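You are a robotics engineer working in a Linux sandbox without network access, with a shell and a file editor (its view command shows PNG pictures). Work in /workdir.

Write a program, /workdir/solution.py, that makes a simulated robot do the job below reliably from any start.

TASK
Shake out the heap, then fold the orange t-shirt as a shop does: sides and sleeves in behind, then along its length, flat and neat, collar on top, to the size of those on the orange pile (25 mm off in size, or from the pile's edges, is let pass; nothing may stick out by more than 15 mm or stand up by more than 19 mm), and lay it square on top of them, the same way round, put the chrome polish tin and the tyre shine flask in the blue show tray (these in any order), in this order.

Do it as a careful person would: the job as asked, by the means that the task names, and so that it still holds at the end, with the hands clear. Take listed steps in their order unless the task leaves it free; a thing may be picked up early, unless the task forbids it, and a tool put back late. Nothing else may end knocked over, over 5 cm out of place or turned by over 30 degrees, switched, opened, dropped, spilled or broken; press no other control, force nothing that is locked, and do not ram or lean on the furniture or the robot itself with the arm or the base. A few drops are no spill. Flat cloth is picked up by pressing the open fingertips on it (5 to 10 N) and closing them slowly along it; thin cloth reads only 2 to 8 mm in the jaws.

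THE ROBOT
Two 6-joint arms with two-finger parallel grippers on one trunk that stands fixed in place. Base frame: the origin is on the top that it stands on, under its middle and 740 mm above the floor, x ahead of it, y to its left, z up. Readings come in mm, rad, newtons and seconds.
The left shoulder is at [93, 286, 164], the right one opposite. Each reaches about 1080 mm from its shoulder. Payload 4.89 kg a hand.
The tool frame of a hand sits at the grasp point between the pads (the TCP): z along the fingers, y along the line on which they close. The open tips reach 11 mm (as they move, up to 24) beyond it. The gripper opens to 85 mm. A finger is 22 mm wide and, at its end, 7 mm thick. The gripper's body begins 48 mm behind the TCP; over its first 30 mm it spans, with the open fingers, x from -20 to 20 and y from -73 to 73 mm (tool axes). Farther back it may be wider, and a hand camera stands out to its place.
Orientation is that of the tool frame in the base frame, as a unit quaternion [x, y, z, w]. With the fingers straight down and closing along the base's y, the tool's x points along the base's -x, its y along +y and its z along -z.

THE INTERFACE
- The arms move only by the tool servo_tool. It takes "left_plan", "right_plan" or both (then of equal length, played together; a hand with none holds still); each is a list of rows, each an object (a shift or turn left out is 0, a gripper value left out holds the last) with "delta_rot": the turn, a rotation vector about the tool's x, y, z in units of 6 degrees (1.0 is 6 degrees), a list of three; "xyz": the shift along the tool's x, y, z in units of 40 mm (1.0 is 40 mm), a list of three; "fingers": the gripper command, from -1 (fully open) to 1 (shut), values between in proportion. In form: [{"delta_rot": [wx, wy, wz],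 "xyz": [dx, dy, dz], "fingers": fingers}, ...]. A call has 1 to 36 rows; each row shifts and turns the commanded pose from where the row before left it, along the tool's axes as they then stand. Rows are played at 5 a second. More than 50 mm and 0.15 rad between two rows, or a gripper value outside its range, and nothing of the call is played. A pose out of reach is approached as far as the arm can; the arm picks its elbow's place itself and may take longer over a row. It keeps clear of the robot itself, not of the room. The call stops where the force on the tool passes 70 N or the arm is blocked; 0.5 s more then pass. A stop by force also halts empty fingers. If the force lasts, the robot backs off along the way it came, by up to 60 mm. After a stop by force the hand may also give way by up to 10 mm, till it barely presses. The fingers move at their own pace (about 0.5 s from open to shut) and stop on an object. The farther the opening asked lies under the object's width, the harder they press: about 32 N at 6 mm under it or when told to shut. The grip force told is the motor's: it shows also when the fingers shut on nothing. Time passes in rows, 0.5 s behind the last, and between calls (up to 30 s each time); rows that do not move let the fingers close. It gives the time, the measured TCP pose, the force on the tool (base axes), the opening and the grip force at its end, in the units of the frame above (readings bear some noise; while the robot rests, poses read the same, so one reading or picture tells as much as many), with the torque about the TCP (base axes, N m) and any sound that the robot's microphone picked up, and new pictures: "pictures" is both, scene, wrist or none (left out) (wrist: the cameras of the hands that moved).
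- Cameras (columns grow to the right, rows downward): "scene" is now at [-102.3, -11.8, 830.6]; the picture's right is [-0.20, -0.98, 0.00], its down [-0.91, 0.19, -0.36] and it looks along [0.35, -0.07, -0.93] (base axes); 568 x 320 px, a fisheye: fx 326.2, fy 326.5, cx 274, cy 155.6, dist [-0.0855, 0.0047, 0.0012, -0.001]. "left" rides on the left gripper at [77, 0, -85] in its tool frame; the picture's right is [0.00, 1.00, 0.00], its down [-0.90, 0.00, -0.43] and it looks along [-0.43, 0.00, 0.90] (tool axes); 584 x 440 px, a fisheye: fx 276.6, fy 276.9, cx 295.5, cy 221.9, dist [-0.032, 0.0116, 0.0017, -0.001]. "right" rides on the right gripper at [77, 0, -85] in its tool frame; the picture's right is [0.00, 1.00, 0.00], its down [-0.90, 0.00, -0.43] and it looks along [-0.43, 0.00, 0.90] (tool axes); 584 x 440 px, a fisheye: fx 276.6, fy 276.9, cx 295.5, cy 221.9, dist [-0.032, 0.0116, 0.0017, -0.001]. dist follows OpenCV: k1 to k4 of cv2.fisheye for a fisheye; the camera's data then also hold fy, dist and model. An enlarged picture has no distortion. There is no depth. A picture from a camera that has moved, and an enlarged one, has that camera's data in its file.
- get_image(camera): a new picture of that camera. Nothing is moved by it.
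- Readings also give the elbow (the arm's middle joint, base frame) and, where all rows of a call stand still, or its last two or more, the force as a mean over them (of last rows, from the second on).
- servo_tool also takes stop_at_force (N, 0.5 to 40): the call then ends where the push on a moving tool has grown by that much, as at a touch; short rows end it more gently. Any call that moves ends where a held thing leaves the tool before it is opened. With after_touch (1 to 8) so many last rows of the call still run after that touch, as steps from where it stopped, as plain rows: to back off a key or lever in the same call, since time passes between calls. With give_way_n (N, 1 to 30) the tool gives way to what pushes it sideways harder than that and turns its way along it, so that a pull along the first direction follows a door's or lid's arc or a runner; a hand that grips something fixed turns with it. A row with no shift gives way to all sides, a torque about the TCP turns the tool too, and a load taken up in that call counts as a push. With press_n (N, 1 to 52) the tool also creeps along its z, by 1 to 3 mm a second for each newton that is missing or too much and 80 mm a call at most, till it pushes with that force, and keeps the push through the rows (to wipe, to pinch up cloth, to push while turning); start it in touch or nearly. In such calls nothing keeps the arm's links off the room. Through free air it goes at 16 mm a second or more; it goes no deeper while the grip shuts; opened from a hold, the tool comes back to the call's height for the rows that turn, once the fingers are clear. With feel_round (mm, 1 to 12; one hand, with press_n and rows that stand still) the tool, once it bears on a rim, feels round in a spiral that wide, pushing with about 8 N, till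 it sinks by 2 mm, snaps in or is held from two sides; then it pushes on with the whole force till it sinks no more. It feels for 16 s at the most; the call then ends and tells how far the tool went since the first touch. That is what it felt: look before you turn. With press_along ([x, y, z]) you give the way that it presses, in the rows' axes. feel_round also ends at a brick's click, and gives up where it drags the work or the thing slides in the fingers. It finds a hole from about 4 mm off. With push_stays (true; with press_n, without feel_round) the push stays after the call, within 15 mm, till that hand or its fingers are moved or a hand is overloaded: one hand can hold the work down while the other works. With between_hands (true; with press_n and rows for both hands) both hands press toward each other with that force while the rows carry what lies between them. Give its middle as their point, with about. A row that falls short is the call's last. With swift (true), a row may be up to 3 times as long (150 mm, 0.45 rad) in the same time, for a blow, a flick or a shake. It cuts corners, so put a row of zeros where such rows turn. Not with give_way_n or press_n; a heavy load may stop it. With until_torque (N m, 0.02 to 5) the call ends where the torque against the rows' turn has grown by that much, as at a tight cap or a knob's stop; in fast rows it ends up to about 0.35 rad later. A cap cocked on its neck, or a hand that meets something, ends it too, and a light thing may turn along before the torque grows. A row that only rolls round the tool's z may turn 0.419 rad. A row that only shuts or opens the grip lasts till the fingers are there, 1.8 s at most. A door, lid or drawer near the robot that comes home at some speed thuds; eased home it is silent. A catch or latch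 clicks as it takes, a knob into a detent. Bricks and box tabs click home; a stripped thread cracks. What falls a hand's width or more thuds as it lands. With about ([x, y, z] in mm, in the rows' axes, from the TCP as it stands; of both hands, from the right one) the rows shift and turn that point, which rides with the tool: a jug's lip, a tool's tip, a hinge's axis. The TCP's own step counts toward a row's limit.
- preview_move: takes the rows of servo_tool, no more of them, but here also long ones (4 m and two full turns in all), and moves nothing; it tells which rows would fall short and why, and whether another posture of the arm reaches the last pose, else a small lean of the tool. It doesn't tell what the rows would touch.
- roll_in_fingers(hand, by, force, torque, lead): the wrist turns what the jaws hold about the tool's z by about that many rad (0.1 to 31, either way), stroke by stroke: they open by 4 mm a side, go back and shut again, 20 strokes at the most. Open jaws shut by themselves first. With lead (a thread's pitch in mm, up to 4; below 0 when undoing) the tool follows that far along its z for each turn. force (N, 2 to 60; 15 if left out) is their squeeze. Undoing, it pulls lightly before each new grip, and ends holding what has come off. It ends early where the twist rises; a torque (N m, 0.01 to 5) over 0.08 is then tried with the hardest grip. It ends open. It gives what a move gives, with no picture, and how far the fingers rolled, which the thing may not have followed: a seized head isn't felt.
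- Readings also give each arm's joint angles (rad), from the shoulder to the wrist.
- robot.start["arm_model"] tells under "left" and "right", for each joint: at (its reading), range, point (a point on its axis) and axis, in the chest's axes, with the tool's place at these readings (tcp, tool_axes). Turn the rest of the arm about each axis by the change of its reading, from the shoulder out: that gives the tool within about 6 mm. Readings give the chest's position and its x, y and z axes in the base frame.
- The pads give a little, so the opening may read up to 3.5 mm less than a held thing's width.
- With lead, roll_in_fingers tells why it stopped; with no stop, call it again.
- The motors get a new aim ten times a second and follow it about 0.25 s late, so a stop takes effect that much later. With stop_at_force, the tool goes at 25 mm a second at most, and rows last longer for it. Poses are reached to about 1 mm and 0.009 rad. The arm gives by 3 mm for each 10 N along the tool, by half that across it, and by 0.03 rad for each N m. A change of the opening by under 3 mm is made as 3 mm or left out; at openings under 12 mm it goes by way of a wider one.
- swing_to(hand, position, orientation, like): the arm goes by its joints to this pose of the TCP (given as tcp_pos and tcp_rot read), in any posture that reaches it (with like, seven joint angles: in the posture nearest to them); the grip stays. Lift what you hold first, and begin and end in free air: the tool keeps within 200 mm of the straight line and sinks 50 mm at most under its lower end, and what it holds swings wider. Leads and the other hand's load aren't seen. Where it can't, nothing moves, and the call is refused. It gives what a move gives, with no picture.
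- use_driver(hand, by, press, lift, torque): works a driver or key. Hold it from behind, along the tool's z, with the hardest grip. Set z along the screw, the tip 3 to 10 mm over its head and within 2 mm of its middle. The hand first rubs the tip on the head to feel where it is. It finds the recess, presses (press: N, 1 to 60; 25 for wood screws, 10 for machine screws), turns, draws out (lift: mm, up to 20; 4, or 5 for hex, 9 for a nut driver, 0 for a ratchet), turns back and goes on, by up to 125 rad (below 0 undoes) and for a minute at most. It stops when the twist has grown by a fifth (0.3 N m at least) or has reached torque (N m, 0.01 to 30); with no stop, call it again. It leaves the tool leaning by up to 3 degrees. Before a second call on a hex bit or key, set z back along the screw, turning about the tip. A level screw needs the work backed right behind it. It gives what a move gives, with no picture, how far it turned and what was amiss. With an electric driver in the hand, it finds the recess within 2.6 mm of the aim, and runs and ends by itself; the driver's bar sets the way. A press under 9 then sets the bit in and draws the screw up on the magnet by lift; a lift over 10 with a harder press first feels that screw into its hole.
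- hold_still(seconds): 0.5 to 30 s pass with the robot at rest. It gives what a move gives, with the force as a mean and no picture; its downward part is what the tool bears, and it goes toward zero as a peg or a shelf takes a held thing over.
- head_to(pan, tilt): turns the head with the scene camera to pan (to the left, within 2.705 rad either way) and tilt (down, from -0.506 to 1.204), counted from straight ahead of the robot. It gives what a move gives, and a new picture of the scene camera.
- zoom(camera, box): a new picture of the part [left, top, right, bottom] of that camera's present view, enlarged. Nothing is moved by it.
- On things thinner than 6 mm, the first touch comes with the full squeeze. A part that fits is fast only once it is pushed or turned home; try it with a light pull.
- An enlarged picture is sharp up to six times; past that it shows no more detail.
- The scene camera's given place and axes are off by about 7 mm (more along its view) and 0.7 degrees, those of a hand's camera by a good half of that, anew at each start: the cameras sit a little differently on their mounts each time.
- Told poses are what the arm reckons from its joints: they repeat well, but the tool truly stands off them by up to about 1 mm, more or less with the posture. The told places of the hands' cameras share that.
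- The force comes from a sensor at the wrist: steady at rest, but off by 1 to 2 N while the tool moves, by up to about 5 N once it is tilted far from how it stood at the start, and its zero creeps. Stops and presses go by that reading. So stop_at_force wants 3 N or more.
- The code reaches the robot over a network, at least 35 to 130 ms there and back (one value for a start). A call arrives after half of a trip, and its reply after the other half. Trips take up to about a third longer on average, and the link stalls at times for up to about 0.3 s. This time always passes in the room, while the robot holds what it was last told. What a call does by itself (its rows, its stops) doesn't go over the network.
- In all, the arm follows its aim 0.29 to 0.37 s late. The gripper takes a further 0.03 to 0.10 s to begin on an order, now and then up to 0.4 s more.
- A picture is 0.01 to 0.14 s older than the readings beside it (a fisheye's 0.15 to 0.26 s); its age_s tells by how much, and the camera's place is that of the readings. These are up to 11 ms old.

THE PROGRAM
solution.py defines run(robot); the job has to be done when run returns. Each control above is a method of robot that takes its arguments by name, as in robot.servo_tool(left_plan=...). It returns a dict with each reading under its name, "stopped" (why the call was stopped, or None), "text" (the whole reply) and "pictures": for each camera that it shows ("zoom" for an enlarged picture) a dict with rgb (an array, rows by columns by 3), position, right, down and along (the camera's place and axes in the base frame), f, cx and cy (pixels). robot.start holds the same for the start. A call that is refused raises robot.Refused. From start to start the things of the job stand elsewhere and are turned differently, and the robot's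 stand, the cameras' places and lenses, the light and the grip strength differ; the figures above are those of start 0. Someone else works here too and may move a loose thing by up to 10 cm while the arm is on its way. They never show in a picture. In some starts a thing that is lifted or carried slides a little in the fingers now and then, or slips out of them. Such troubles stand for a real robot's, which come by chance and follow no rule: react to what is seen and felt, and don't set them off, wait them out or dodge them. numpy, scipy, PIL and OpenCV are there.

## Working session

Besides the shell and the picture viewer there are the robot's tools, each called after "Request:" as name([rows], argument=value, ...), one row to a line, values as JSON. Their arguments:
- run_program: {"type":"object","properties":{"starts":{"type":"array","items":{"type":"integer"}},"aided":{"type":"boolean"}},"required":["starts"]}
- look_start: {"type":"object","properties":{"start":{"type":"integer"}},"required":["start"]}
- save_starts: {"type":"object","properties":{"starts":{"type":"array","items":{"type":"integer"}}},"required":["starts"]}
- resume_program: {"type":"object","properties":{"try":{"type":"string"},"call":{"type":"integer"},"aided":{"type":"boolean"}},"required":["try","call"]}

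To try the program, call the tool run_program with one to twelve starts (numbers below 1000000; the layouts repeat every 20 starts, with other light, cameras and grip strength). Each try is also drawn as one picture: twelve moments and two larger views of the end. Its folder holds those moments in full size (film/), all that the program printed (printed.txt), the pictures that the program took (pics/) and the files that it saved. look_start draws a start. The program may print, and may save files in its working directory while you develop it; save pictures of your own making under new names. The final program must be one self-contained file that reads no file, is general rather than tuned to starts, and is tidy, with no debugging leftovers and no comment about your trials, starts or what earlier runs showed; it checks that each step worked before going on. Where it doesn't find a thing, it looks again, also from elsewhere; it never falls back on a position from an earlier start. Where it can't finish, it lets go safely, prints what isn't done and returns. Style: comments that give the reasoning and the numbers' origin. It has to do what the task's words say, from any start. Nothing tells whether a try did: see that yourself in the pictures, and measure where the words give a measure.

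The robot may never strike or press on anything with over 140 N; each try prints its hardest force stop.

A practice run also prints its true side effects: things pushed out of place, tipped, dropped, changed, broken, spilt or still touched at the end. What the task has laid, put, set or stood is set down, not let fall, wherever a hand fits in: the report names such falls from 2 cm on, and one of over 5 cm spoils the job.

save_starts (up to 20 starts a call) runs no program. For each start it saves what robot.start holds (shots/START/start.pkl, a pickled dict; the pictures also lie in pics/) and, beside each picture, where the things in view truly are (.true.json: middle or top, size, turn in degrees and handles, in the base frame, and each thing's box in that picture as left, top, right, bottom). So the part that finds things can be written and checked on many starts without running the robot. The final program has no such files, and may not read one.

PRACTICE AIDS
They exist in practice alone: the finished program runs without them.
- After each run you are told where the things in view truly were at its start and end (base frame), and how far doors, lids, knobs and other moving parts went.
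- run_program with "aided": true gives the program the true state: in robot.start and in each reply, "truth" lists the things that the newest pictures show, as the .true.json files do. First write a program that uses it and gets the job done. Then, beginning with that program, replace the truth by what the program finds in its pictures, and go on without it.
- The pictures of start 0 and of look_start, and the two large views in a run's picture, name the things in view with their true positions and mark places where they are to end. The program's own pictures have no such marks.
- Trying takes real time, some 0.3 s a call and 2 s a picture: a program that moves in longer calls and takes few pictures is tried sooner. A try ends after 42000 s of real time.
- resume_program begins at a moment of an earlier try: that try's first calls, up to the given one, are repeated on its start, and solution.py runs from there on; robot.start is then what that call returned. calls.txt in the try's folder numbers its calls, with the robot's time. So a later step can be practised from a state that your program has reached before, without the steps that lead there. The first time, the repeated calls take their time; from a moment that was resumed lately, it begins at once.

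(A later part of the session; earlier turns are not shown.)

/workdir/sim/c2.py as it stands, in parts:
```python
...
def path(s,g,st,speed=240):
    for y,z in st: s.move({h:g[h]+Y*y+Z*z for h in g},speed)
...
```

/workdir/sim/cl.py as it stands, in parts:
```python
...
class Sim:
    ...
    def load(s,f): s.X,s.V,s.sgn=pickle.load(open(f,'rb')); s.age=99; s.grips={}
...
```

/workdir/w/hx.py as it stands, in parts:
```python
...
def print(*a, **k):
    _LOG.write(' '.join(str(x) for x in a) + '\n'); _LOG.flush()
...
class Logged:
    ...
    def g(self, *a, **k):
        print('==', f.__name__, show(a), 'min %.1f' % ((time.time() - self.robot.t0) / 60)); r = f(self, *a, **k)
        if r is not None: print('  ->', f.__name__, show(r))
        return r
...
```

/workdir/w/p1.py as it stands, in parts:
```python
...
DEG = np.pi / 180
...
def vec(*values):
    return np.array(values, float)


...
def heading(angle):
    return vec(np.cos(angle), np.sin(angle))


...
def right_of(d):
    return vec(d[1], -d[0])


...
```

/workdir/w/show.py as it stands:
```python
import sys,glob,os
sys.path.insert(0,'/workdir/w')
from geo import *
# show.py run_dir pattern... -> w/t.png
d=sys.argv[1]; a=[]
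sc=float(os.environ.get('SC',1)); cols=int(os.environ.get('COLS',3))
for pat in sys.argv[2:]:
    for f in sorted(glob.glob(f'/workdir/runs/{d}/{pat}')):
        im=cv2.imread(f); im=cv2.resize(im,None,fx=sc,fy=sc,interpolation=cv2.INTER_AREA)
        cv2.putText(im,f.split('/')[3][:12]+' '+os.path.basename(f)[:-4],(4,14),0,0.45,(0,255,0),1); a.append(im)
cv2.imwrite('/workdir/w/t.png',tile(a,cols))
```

View /workdir/w/t.png

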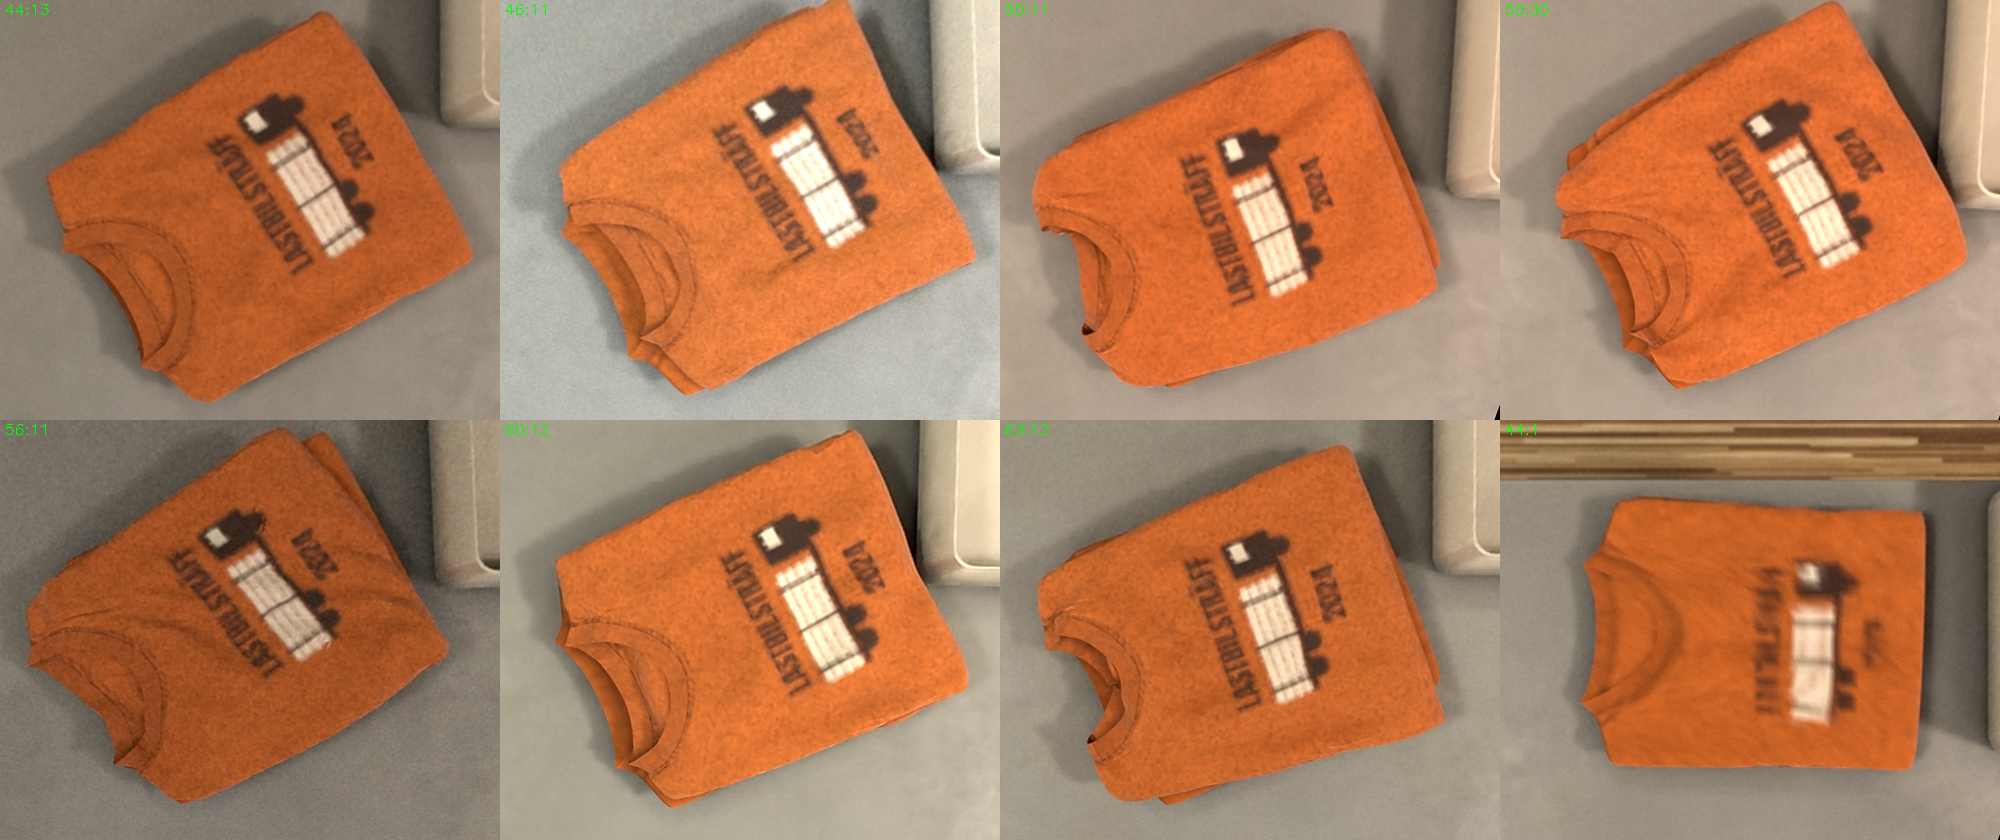

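```bash
cd /workdir && python3 w/hm.py 023 44:11 46:9 50:9 50:28 56:9 60:10 63:10 && cp w/t.png w/t1.png && SC=0.55 COLS=6 python3 w/show.py '023_*' 'g_0[89]*' 'g_10*' 'g_27*' && for d in runs/023_*; do echo $d; awk '/== stack/{f=1} /== pat/{f=0} f' $d/log.txt | grep -E "\| L.*\| R.* g[23][0-9]|servo_tool (3[0-9]|2[0-9]) " | cut -c1-200 | tail -4; done
```

```text
44:11 [18.5 26.  29.  32.  33.5 35.  36.5]
46:9 [15.5 27.5 32.  35.  36.5 38.  39.5]
50:9 [15.5 24.5 27.5 32.  35.  36.5 38. ]
50:28 [11.  26.  33.5 39.5 42.5 44.  44. ]
56:9 [18.5 26.  30.5 33.5 36.5 39.5 69.5]
60:10 [21.5 26.  29.  30.5 33.5 33.5 33.5]
63:10 [21.5 27.5 29.  30.5 33.5 36.5 38. ]
runs/023_start44
100 servo_tool 22 wall  16.7 t=204.5 | L [874.9  54.9   8.5] y22 l0 w85.0 g0 F[2.8 1.1 1. ] 
107 servo_tool 11 wall  64.4 t=217.3 | L [ 555.7 -356.     7.9] y177 l27 w8.1 g32 F[-1.6  0.8  3.9] | R [ 342.8 -346.1    8.9] y-2 l27 w8.4 g30 F[-0.6  0.3  6.1] stopped in row 11 (left hand): the hel
122 servo_tool  7 wall  53.3 t=238.1 | L [ 555.5 -355.7    5.2] y178 l27 w8.7 g25 F[-0.2  0.4  6.1] | R [ 341.3 -352.1    5.3] y0 l27 w8.1 g32 F[ 0.2 -0.4  8. ] 
125 servo_tool 36 wall 150.5 t=246.5 | L [784.2  98.7  53. ] y-148 l15 w8.4 g25 F[ 1.1 -0.5  2.8] | R [600.8 -14.4  53.2] y31 l15 w6.4 g25 F[ 2.1 -3.6  6.6] 
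runs/023_start46
108 servo_tool 11 wall  60.3 t=208.2 | L [ 569.1 -359.8    6.8] y178 l27 w8.9 g39 F[-2.7  3.1 13.7] | R [ 353.9 -352.8    5.4] y-1 l27 w6.7 g29 F[ 0.1  1.7 11.4] 
111 servo_tool 36 wall 155.9 t=216.6 | L [817.3  72.   51.9] y-152 l20 w7.9 g38 F[ 1.6 -5.7  8.4] | R [625.1 -28.9  53.7] y27 l20 w4.8 g38 F[ 1.6 -2.3  5.8] 
runs/023_start50
107 servo_tool 11 wall  69.4 t=213.6 | L [ 505.9 -355.7    6.6] y177 l27 w10.5 g34 F[-2.   2.5 12.4] | R [ 292.6 -344.4    6.2] y-2 l27 w8.4 g38 F[-1.   1.6 13.1] 
110 servo_tool 36 wall 177.0 t=222.1 | L [793.5  94.5  52.1] y-157 l9 w10.0 g31 F[-0.  -4.4  8.3] | R [593.1  10.2  49.6] y23 l9 w7.6 g37 F[ 2.1 -5.3  7.1] 
332 servo_tool 36 wall 194.4 t=705.0 | L [798.6  86.2  51.2] y-155 l13 w10.5 g33 F[ 1.4 -2.8  3.5] | R [600.   -3.1  52.4] y25 l12 w4.9 g39 F[ 0.3 -3.7  3. ] 
runs/023_start56
107 servo_tool 11 wall  73.8 t=203.6 | L [ 526.1 -363.3    6.9] y177 l27 w8.4 g36 F[-2.1  2.8 17.3] | R [ 310.3 -355.7    4.7] y-2 l27 w8.1 g27 F[-0.7  0.8 11.4] 
110 servo_tool 36 wall 168.5 t=211.9 | L [792.5  75.9  51.5] y-151 l18 w8.4 g37 F[ 2.4 -5.5 13.6] | R [600.2 -24.9  50.9] y28 l17 w6.5 g22 F[ 0.1 -1.8  4.7] 
runs/023_start60
116 servo_tool 11 wall  71.4 t=207.8 | L [ 528.  -309.2    5.9] y178 l27 w9.3 g39 F[-1.6  0.6 14.6] | R [ 314.2 -302.5    5.3] y-1 l27 w8.0 g29 F[-0.6  3.1 10.2] 
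119 servo_tool 36 wall 161.7 t=216.1 | L [805.4 106.5  52.4] y-154 l9 w8.0 g37 F[-0.1 -3.1  4.3] | R [608.7  14.4  50.7] y25 l9 w7.7 g27 F[ 2.5 -2.6  7.5] 
runs/023_start63
116 servo_tool 11 wall  91.1 t=229.1 | L [ 606.5 -261.2    5.5] y176 l27 w9.7 g37 F[-1.9  1.1 10.1] | R [ 390.9 -249.     6.1] y-2 l27 w8.5 g38 F[-0.2  3.6 14.3] 
119 servo_tool 36 wall 164.7 t=237.3 | L [860.6 160.7  50.6] y-157 l7 w8.7 g34 F[-0.2 -2.8  6.8] | R [663.9  74.5  50.5] y22 l23 w7.1 g35 F[ 3.8 -2.   6.3] 
```

View /workdir/w/t1.png

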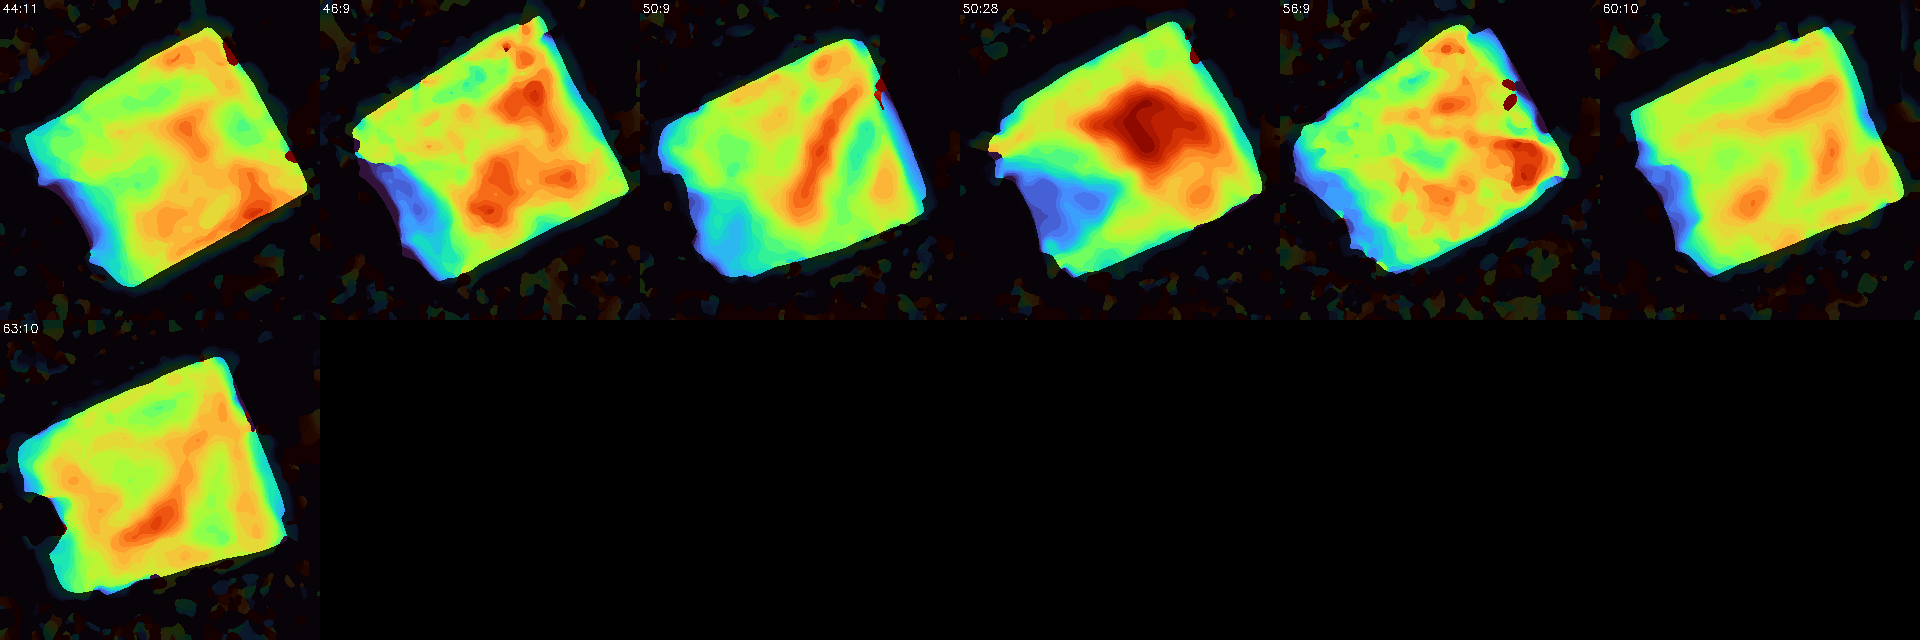

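View /workdir/w/t.png

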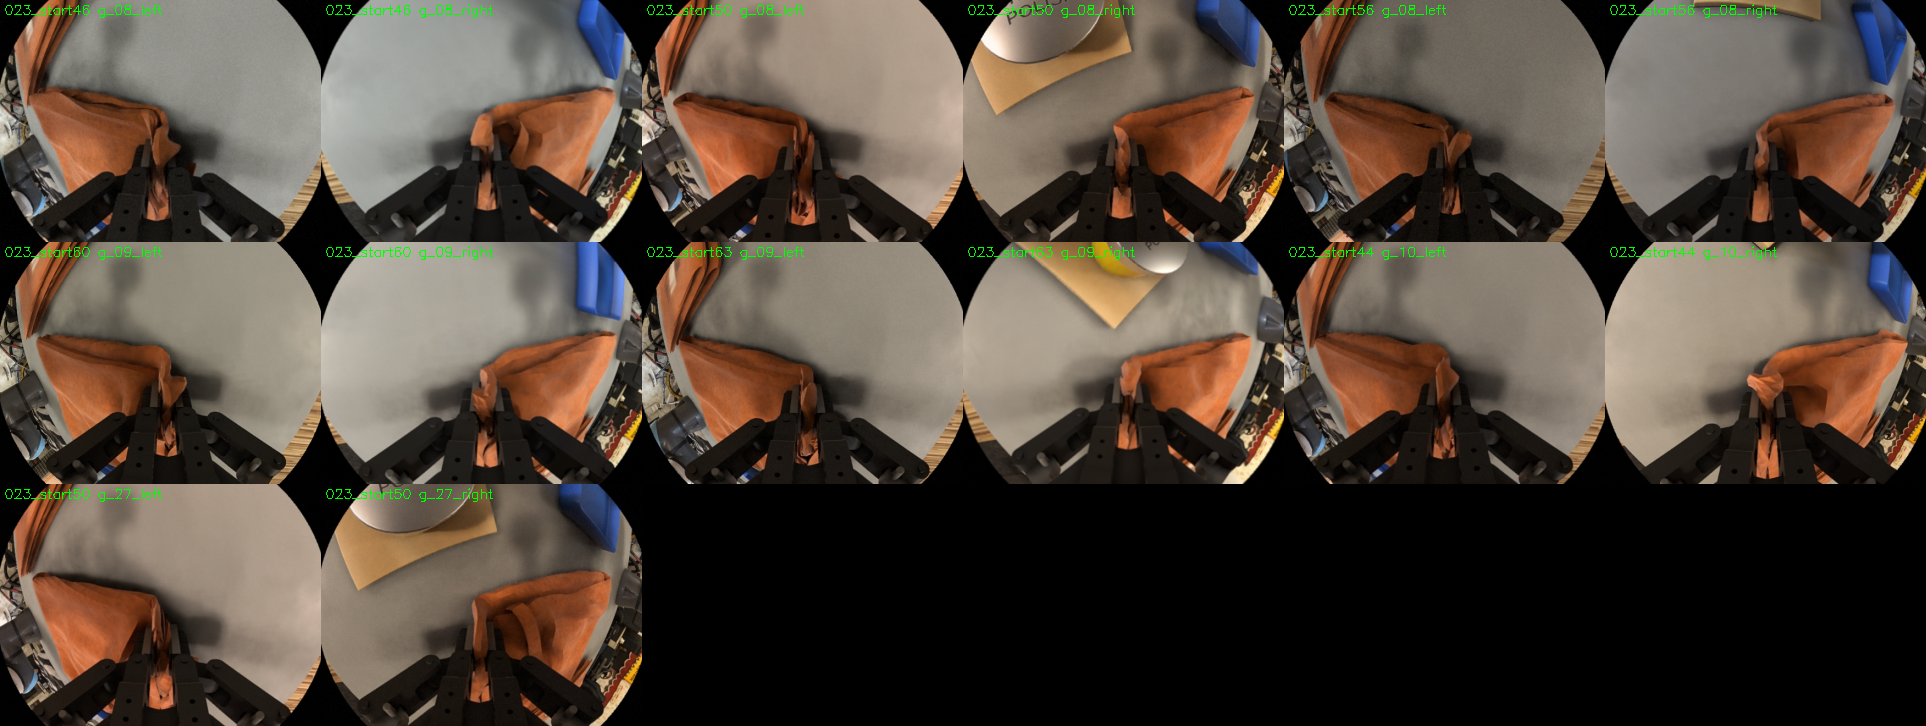

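```bash
cd /workdir && cat > w/loss.py <<'E'
import sys,glob,pickle,re
exec(open('/workdir/w/p1.py').read()+open('/workdir/w/p2.py').read())
np.set_printoptions(precision=0,suppress=True)
for d in sorted(glob.glob('/workdir/runs/'+sys.argv[1])):
    lines=open(d+'/log.txt').read().split('\n'); T=None; box=None
    for i,l in enumerate(lines):
        if l.startswith('      T'): T=l
        if l.startswith('as_folded'): box=l
        if l.startswith('== stack'):
            n=[float(x) for x in re.findall(r'-?\d+\.?\d*',box)]; mid=vec(*n[:2]); ax=heading((n[2]+90)*DEG); Lp=n[4]
            t=np.array([float(x) for x in re.findall(r'-?\d+\.?\d*',T)][:15]).reshape(5,3); y=(t[:,:2]-mid)@ax+Lp/2
            out='%s L %d fold->neck %d neck-hem %s'%(d[-11:],Lp,y[4],y[4]-y[:2])
            for m in lines[i+1:]:
                if m.startswith('== stack') or m.startswith('== shake'): break
                if m.startswith('@@ seen'): seen=[float(x) for x in re.findall(r'-?\d+\.?\d*',m)]
                elif m.startswith('@@'):
                    neck=eval(re.search(r'neck (\[.*?\])',m)[1]); own=np.array(eval(re.search(r'own (\[\[.*?\]\])',m)[1]))
                    out+=' | after fold %d neck %d fold->neck %d neck-hem %s'%(seen[2],neck[1],neck[1]-seen[2],neck[1]-own[:2,1]); break
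            print(out)
E
python3 w/loss.py '019_*'; python3 w/loss.py '023_*'; python3 - <<'E'
import pickle
log=pickle.load(open('/workdir/runs/023_start60/log.pkl','rb'))
T={}
for n,name,_,o in log[:150]:
    for t in o.get('truth') or []: T[t['name']+str(t.get('centre',[0,0,0])[2] if 'folded' in t['name'] else '')]=t
for k,t in T.items():
    if 'shirt' in k: print(t)
E
```

```text
019_start40 L 357 fold->neck 340 neck-hem [56. 42.] | after fold -159 neck 153 fold->neck 312 neck-hem [43 28]
019_start41 L 382 fold->neck 360 neck-hem [90. 65.] | after fold -169 neck 168 fold->neck 337 neck-hem [71 44]
019_start41 L 375 fold->neck 357 neck-hem [68. 64.] | after fold -174 neck 170 fold->neck 344 neck-hem [63 53]
019_start42 L 363 fold->neck 345 neck-hem [54. 36.] | after fold -180 neck 150 fold->neck 330 neck-hem [42 17]
019_start42 L 374 fold->neck 353 neck-hem [67. 47.] | after fold -166 neck 166 fold->neck 332 neck-hem [59 37]
019_start47 L 363 fold->neck 346 neck-hem [69. 40.] | after fold -172 neck 155 fold->neck 327 neck-hem [183  33]
019_start48 L 363 fold->neck 342 neck-hem [60. 63.] | after fold -176 neck 154 fold->neck 330 neck-hem [51 48]
019_start48 L 371 fold->neck 352 neck-hem [125.  53.] | after fold -170 neck 164 fold->neck 334 neck-hem [113  53]
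023_start44 L 374 fold->neck 351 neck-hem [76. 69.]
023_start44 L 357 fold->neck 339 neck-hem [64. 61.] | after fold -178 neck 155 fold->neck 333 neck-hem [56 54]
023_start46 L 371 fold->neck 348 neck-hem [70. 55.] | after fold -186 neck 132 fold->neck 318 neck-hem [44 34]
023_start50 L 370 fold->neck 353 neck-hem [83. 53.] | after fold -159 neck 174 fold->neck 333 neck-hem [92 55]
023_start50 L 369 fold->neck 352 neck-hem [74. 42.] | after fold -186 neck 140 fold->neck 326 neck-hem [255  18]
023_start56 L 369 fold->neck 351 neck-hem [87. 48.] | after fold -160 neck 177 fold->neck 337 neck-hem [106  47]
023_start60 L 371 fold->neck 345 neck-hem [80. 58.] | after fold -185 neck 138 fold->neck 323 neck-hem [58 37]
023_start63 L 370 fold->neck 349 neck-hem [78. 55.] | after fold -164 neck 147 fold->neck 311 neck-hem [56 38]
{'name': 'orange t-shirt', 'centre': [554.0, 507.0, 50.0], 'corners': [[440.0, 701.0, 48.0], [351.0, 451.0, 47.0], [648.0, 319.0, 43.0], [742.0, 580.0, 54.0]], 'top_z': 69.0, 'own_corners': [[436.0, 512.0, 54.0], [444.0, 596.0, 51.0], [484.0, 497.0, 44.0], [572.0, 557.0, 55.0]], 'lies_open': 0.28, 'neck': [391.0, 561.0, 41.0]}
{'name': 'folded orange t-shirt', 'centre': [523.0, 519.0, 29.0], 'size': [286.0, 372.0, 20.0], 'yaw': 70.0, 'tilt': 0, 'foot_top_z': [20.0, 39.0]}
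{'name': 'folded orange t-shirt', 'centre': [528.0, 519.0, 10.0], 'size': [286.0, 372.0, 20.0], 'yaw': 68.0, 'tilt': 0, 'foot_top_z': [0.0, 20.0]}
```

```bash
cd /workdir && cat > w/hem.py <<'E'
import sys,glob,pickle,re
exec(open('/workdir/w/p1.py').read()+open('/workdir/w/p2.py').read())
np.set_printoptions(precision=0,suppress=True)
for d in sorted(glob.glob('/workdir/runs/'+sys.argv[1])):
    lines=open(d+'/log.txt').read().split('\n'); T=None; box=None; last=''; out=''
    for i,l in enumerate(lines):
        if l.startswith('      T'): T=l
        if l.startswith('== ') and l.split()[1] in('lay_face_down','fold_side','fold_hem','turn_packet','shake_out','stack','slide_shirt'): last=l.split()[1]
        if l.startswith('as_folded') and last in('lay_face_down','fold_side','fold_hem'):
            n=[float(x) for x in re.findall(r'-?\d+\.?\d*',l)]; mid=vec(*n[:2]); ax=heading((n[2]+90)*DEG); Lp=n[4]
            t=np.array([float(x) for x in re.findall(r'-?\d+\.?\d*',T)][:15]).reshape(5,3); y=(t[:,:2]-mid)@ax+Lp/2; x=(t[:,:2]-t[4,:2])@right_of(ax)
            if last=='lay_face_down': print(out); out=d[-11:]
            out+=' | %s %.0fdeg L%d n%d c0(%d,%d) c1(%d,%d)'%(last[-4:],n[2],Lp,y[4],x[0],y[4]-y[0],x[1],y[4]-y[1])
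    print(out)
E
python3 w/hem.py '019_*' | grep .; python3 w/hem.py '023_*' | grep .; grep -n "def scoop" -A16 w/p3_019.py; grep -n "def stack" -A34 w/p3_019.py
```

```text
019_start40 | down 4deg L674 n651 c0(-1,660) c1(-276,642) | side -2deg L669 n653 c0(49,652) c1(-49,656) | _hem -0deg L360 n342 c0(25,53) c1(-56,40)
019_start41 | down 2deg L692 n666 c0(14,649) c1(-275,643) | side -3deg L685 n664 c0(61,641) c1(-13,656) | _hem -0deg L382 n358 c0(59,90) c1(-17,65)
019_start41 | down 5deg L688 n661 c0(14,664) c1(-282,639) | side -1deg L681 n662 c0(68,651) c1(0,651) | _hem -0deg L375 n354 c0(90,66) c1(14,64)
019_start42 | down 6deg L685 n656 c0(-21,650) c1(-273,637) | side -0deg L674 n653 c0(45,648) c1(-53,654) | _hem 3deg L368 n344 c0(66,52) c1(-40,35)
019_start42 | down 3deg L684 n654 c0(33,652) c1(-257,638) | side -3deg L676 n655 c0(99,638) c1(-66,658) | _hem -0deg L376 n353 c0(112,65) c1(-56,46)
019_start43 | down 7deg L661 n633 c0(-35,633) c1(-267,625) | side 0deg L656 n632 c0(32,621) c1(-73,661) | _hem 1deg L413 n393 c0(-38,116) c1(98,387)
019_start47 | down 4deg L676 n656 c0(0,656) c1(-259,646) | side -3deg L672 n659 c0(68,647) c1(-66,662) | _hem -2deg L365 n351 c0(42,69) c1(-83,39)
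019_start48 | down 4deg L687 n659 c0(1,657) c1(-289,640) | side 0deg L681 n658 c0(43,651) c1(-24,645) | _hem 5deg L367 n340 c0(69,60) c1(-37,61)
019_start48 | down 8deg L628 n610 c0(-187,560) c1(-6,588)
019_start48 | down 6deg L662 n636 c0(46,562) c1(-285,602) | side -2deg L670 n648 c0(116,564) c1(-104,638) | _hem -0deg L368 n347 c0(104,122) c1(-116,46)
023_start44 | down 4deg L684 n656 c0(-15,654) c1(-294,636) | side 0deg L681 n657 c0(29,648) c1(-38,645) | _hem 4deg L376 n350 c0(71,72) c1(-71,68)
023_start46 | down 2deg L687 n653 c0(15,662) c1(-272,636) | side -3deg L676 n653 c0(66,648) c1(-62,652) | _hem 4deg L374 n349 c0(81,68) c1(-67,53)
023_start50 | down 3deg L679 n652 c0(-10,656) c1(-274,641) | side -2deg L676 n653 c0(39,647) c1(-63,656) | _hem -1deg L371 n350 c0(11,80) c1(-71,51)
023_start50 | down 6deg L681 n650 c0(-29,654) c1(-258,644) | side -2deg L671 n647 c0(48,640) c1(-96,664) | _hem 1deg L372 n351 c0(45,69) c1(-111,41)
023_start56 | down 6deg L685 n656 c0(-15,647) c1(-271,631) | side -0deg L677 n655 c0(43,640) c1(-48,651) | _hem 3deg L371 n350 c0(81,86) c1(-27,47)
023_start60 | down 3deg L686 n656 c0(-22,653) c1(-300,633) | side -1deg L684 n660 c0(18,648) c1(-38,645) | _hem 3deg L371 n344 c0(22,76) c1(-57,56)
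023_start63 | down 5deg L675 n641 c0(-14,644) c1(-285,639) | side 1deg L669 n644 c0(30,640) c1(-18,653) | _hem 3deg L375 n350 c0(92,75) c1(-28,55)
27:def scoop(hand, edge, inward, yaw, thickness, inset):
28-    """The poses that take a folded edge with all its layers.
29-
30-    The inner fingertip pins the cloth at `inset` while the outer one sweeps the edge along the bench to it.
31-    """
32-    poses = []
33-    # Where the jaws don't open far enough, the outer one comes down on the edge's two sheets.
34-    floor = 2.5 * (inset > OPEN + 3)
35-    for gap in np.linspace(min(inset + 22, OPEN), thickness, 5):
36-        # Leaning further, the wrist would come down to the height of the flask.
37-        lean = min(np.arcsin((thickness - floor) / (gap + FINGER)), 27 * DEG)
38-        at = edge + inward * (inset - (gap + FINGER) / 2 * np.cos(lean))
39-        poses.append(resting(hand, Pose(at, 0, yaw, lean * inward, gap), floor - 1.5))
40-    return poses + [poses[-1].but(gap=0)]
41-
42-
43-# ------------------------------------------------------------------------------------------- job
499:    def stack(self, shirt, packet):
500-        """Takes the packet by its shoulders, together with its hem, and lays it on the pile fold first.
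501-
502-        Hung up and laid down the other way, it is turned over.
503-        """
504-        # The longer the packet, the further its hem lies from the collar's points. It is pinned 28 beyond
505-        # that if the jaws span it; the shoulders' edges lie 19 below those points.
506-        bare = 2 * packet.length - LENGTH + 5
507-        tail = packet.length - max(np.clip(bare + 28, 85, OPEN + 19), bare + 16)
508-        grip_y = tail - packet.length / 2
509-        self.bring_pile_in_reach(packet, grip_y)
510-        lying = Box(packet.middle, -packet.axis, packet.width, packet.length)  # with its axis the way it travels
511-        landing, end = -packet.length / 2 - DRAG, grip_y + PLACE_AHEAD
512-        grips, ways, opening = {}, {}, {}
513-        for hand, side in SIDES.items():
514-            x, yaw = side * CARRY_X, lengthwise(hand, lying)
515-            pin = lying.point(x, -grip_y)
516-            edge = shirt.edge(pin, packet.axis)
517-            grips[hand] = scoop(hand, edge, lying.axis, yaw, PACKET_THICKNESS, norm(pin - edge))
518-            lifting = ((25, 80, 20, 0), (110, tail - 40, 10, 3), (170, tail + PILE_TOP + 60, 0, 7))
519-            ways[hand] = [Pose(pin + y * lying.axis, z, yaw, (lean * lying.axis - side * apart * lying.across) * DEG)
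520-                          for y, z, lean, apart in lifting]
521-            # The arms follow 0.3 s late, so they wait for two rows before the fingers open.
522-            laying = ((landing + DRAG, tail + 50, 0), (landing, tail + 5, 0), (end - 110, 120, 20),
523-                      (end - 35, 55, 25), *[(end, 18, 25)] * 2)
524-            ways[hand] += [self.over_pile(hand, x, *stage) for stage in laying]
525-            # The hands go on while they open, so that the rear fingers don't push the cloth back, and then
526-            # stroke the collar end flat with them, at the height of a folded shirt.
527-            opening[hand] = [self.over_pile(hand, x, end + 8, 18, 20)]
528-            for dy, gap in ((20, 25), (32, 45), (44, 65), (56, 75), (90, 75), (135, 75)):
529-                pose = self.over_pile(hand, x, end + dy, 0, 15, gap)
530-                rear_rise = max(-(gap + FINGER) * (pose.lean @ self.pile.axis), 0)
531-                opening[hand].append(resting(hand, pose, PILE_TOP + max(17 - rear_rise, 3)))
532-        self.take(grips, 10, least=3.5)
533-        self.lay(ways, opening, [40, 48, 48, 40, 20, 45, 35, 25, 25])
```

```bash
cd /workdir && python3 - <<'E'
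import glob,cv2,numpy as np,sys
sys.path.insert(0,'w')
from geo import tile
ims=[]
for pat in('v_04*','v_05*'):
    for f in sorted(glob.glob('runs/023_*/'+pat)):
        im=cv2.imread(f); g=np.argwhere((im[:,:,1]==255)&(im[:,:,0]==0)); c=(g.min(0)+g.max(0))//2
        im=cv2.copyMakeBorder(im,300,300,300,300,0); h=190 if '04' in pat else 115
        im=im[c[0]+300-h:c[0]+300+h,c[1]+300-250:c[1]+300+250].copy(); cv2.putText(im,f[14:16],(4,14),0,0.5,(0,255,0),1); ims.append(im)
cv2.imwrite('w/t.png',np.vstack([np.hstack(ims[i:i+3]) for i in (0,6,3,9)]))
E
```

```text
(no output)
```

View /workdir/w/t.png

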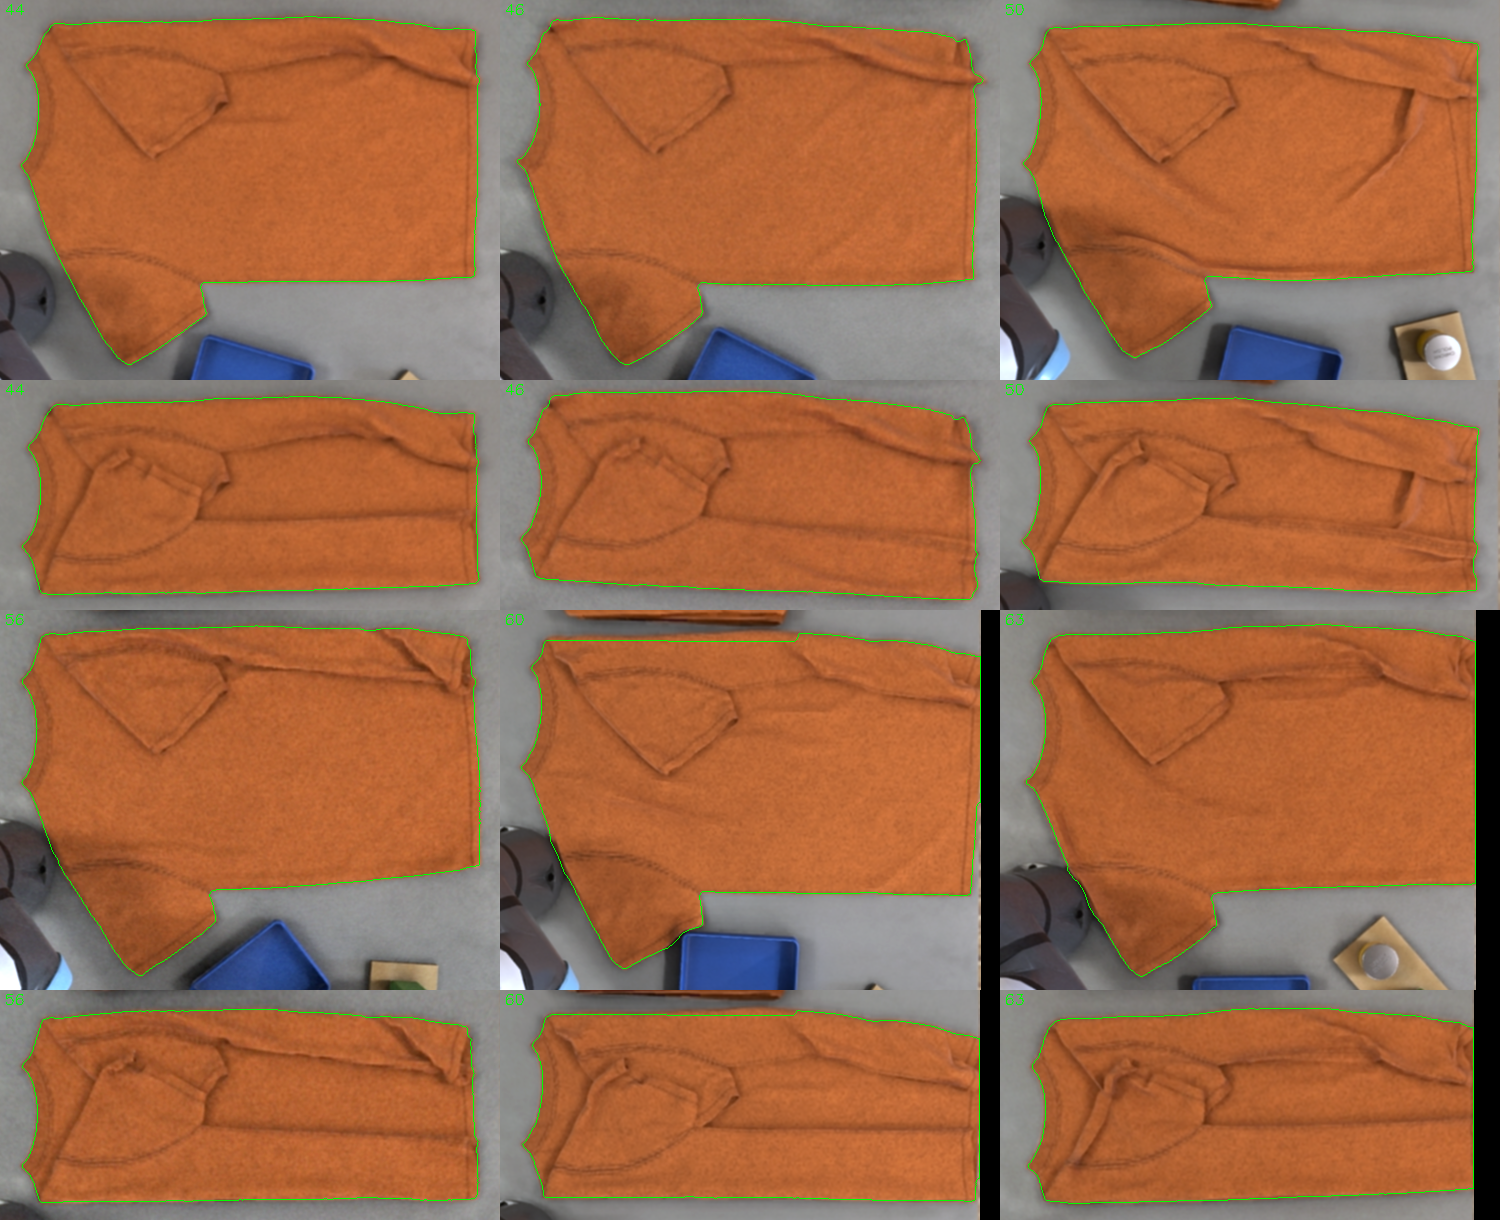

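```bash
cd /workdir && cat > w/pk.py <<'E'
import glob,cv2,numpy as np,sys,re
ims=[]
for f in sorted(glob.glob('/workdir/runs/'+sys.argv[1])):
    im=cv2.imread(f); g=np.argwhere((im[:,:,1]==255)&(im[:,:,0]==0)); c=(g.min(0)+g.max(0))//2
    if np.ptp(g,axis=0).max()>320: continue
    im=cv2.copyMakeBorder(im,300,300,300,300,0)
    im=cv2.resize(im[c[0]+300-112:c[0]+300+112,c[1]+300-140:c[1]+300+140],None,fx=1.4,fy=1.4); cv2.putText(im,f[23:31],(4,14),0,0.5,(0,255,0),1); ims.append(im)
ims+=[0*ims[0]]*(-len(ims)%4)
cv2.imwrite('/workdir/w/t.png',np.vstack([np.hstack(ims[i:i+4]) for i in range(0,len(ims),4)]))
E
python3 w/pk.py '023_*/v_*fold_hem*'
```

```text
(no output)
```

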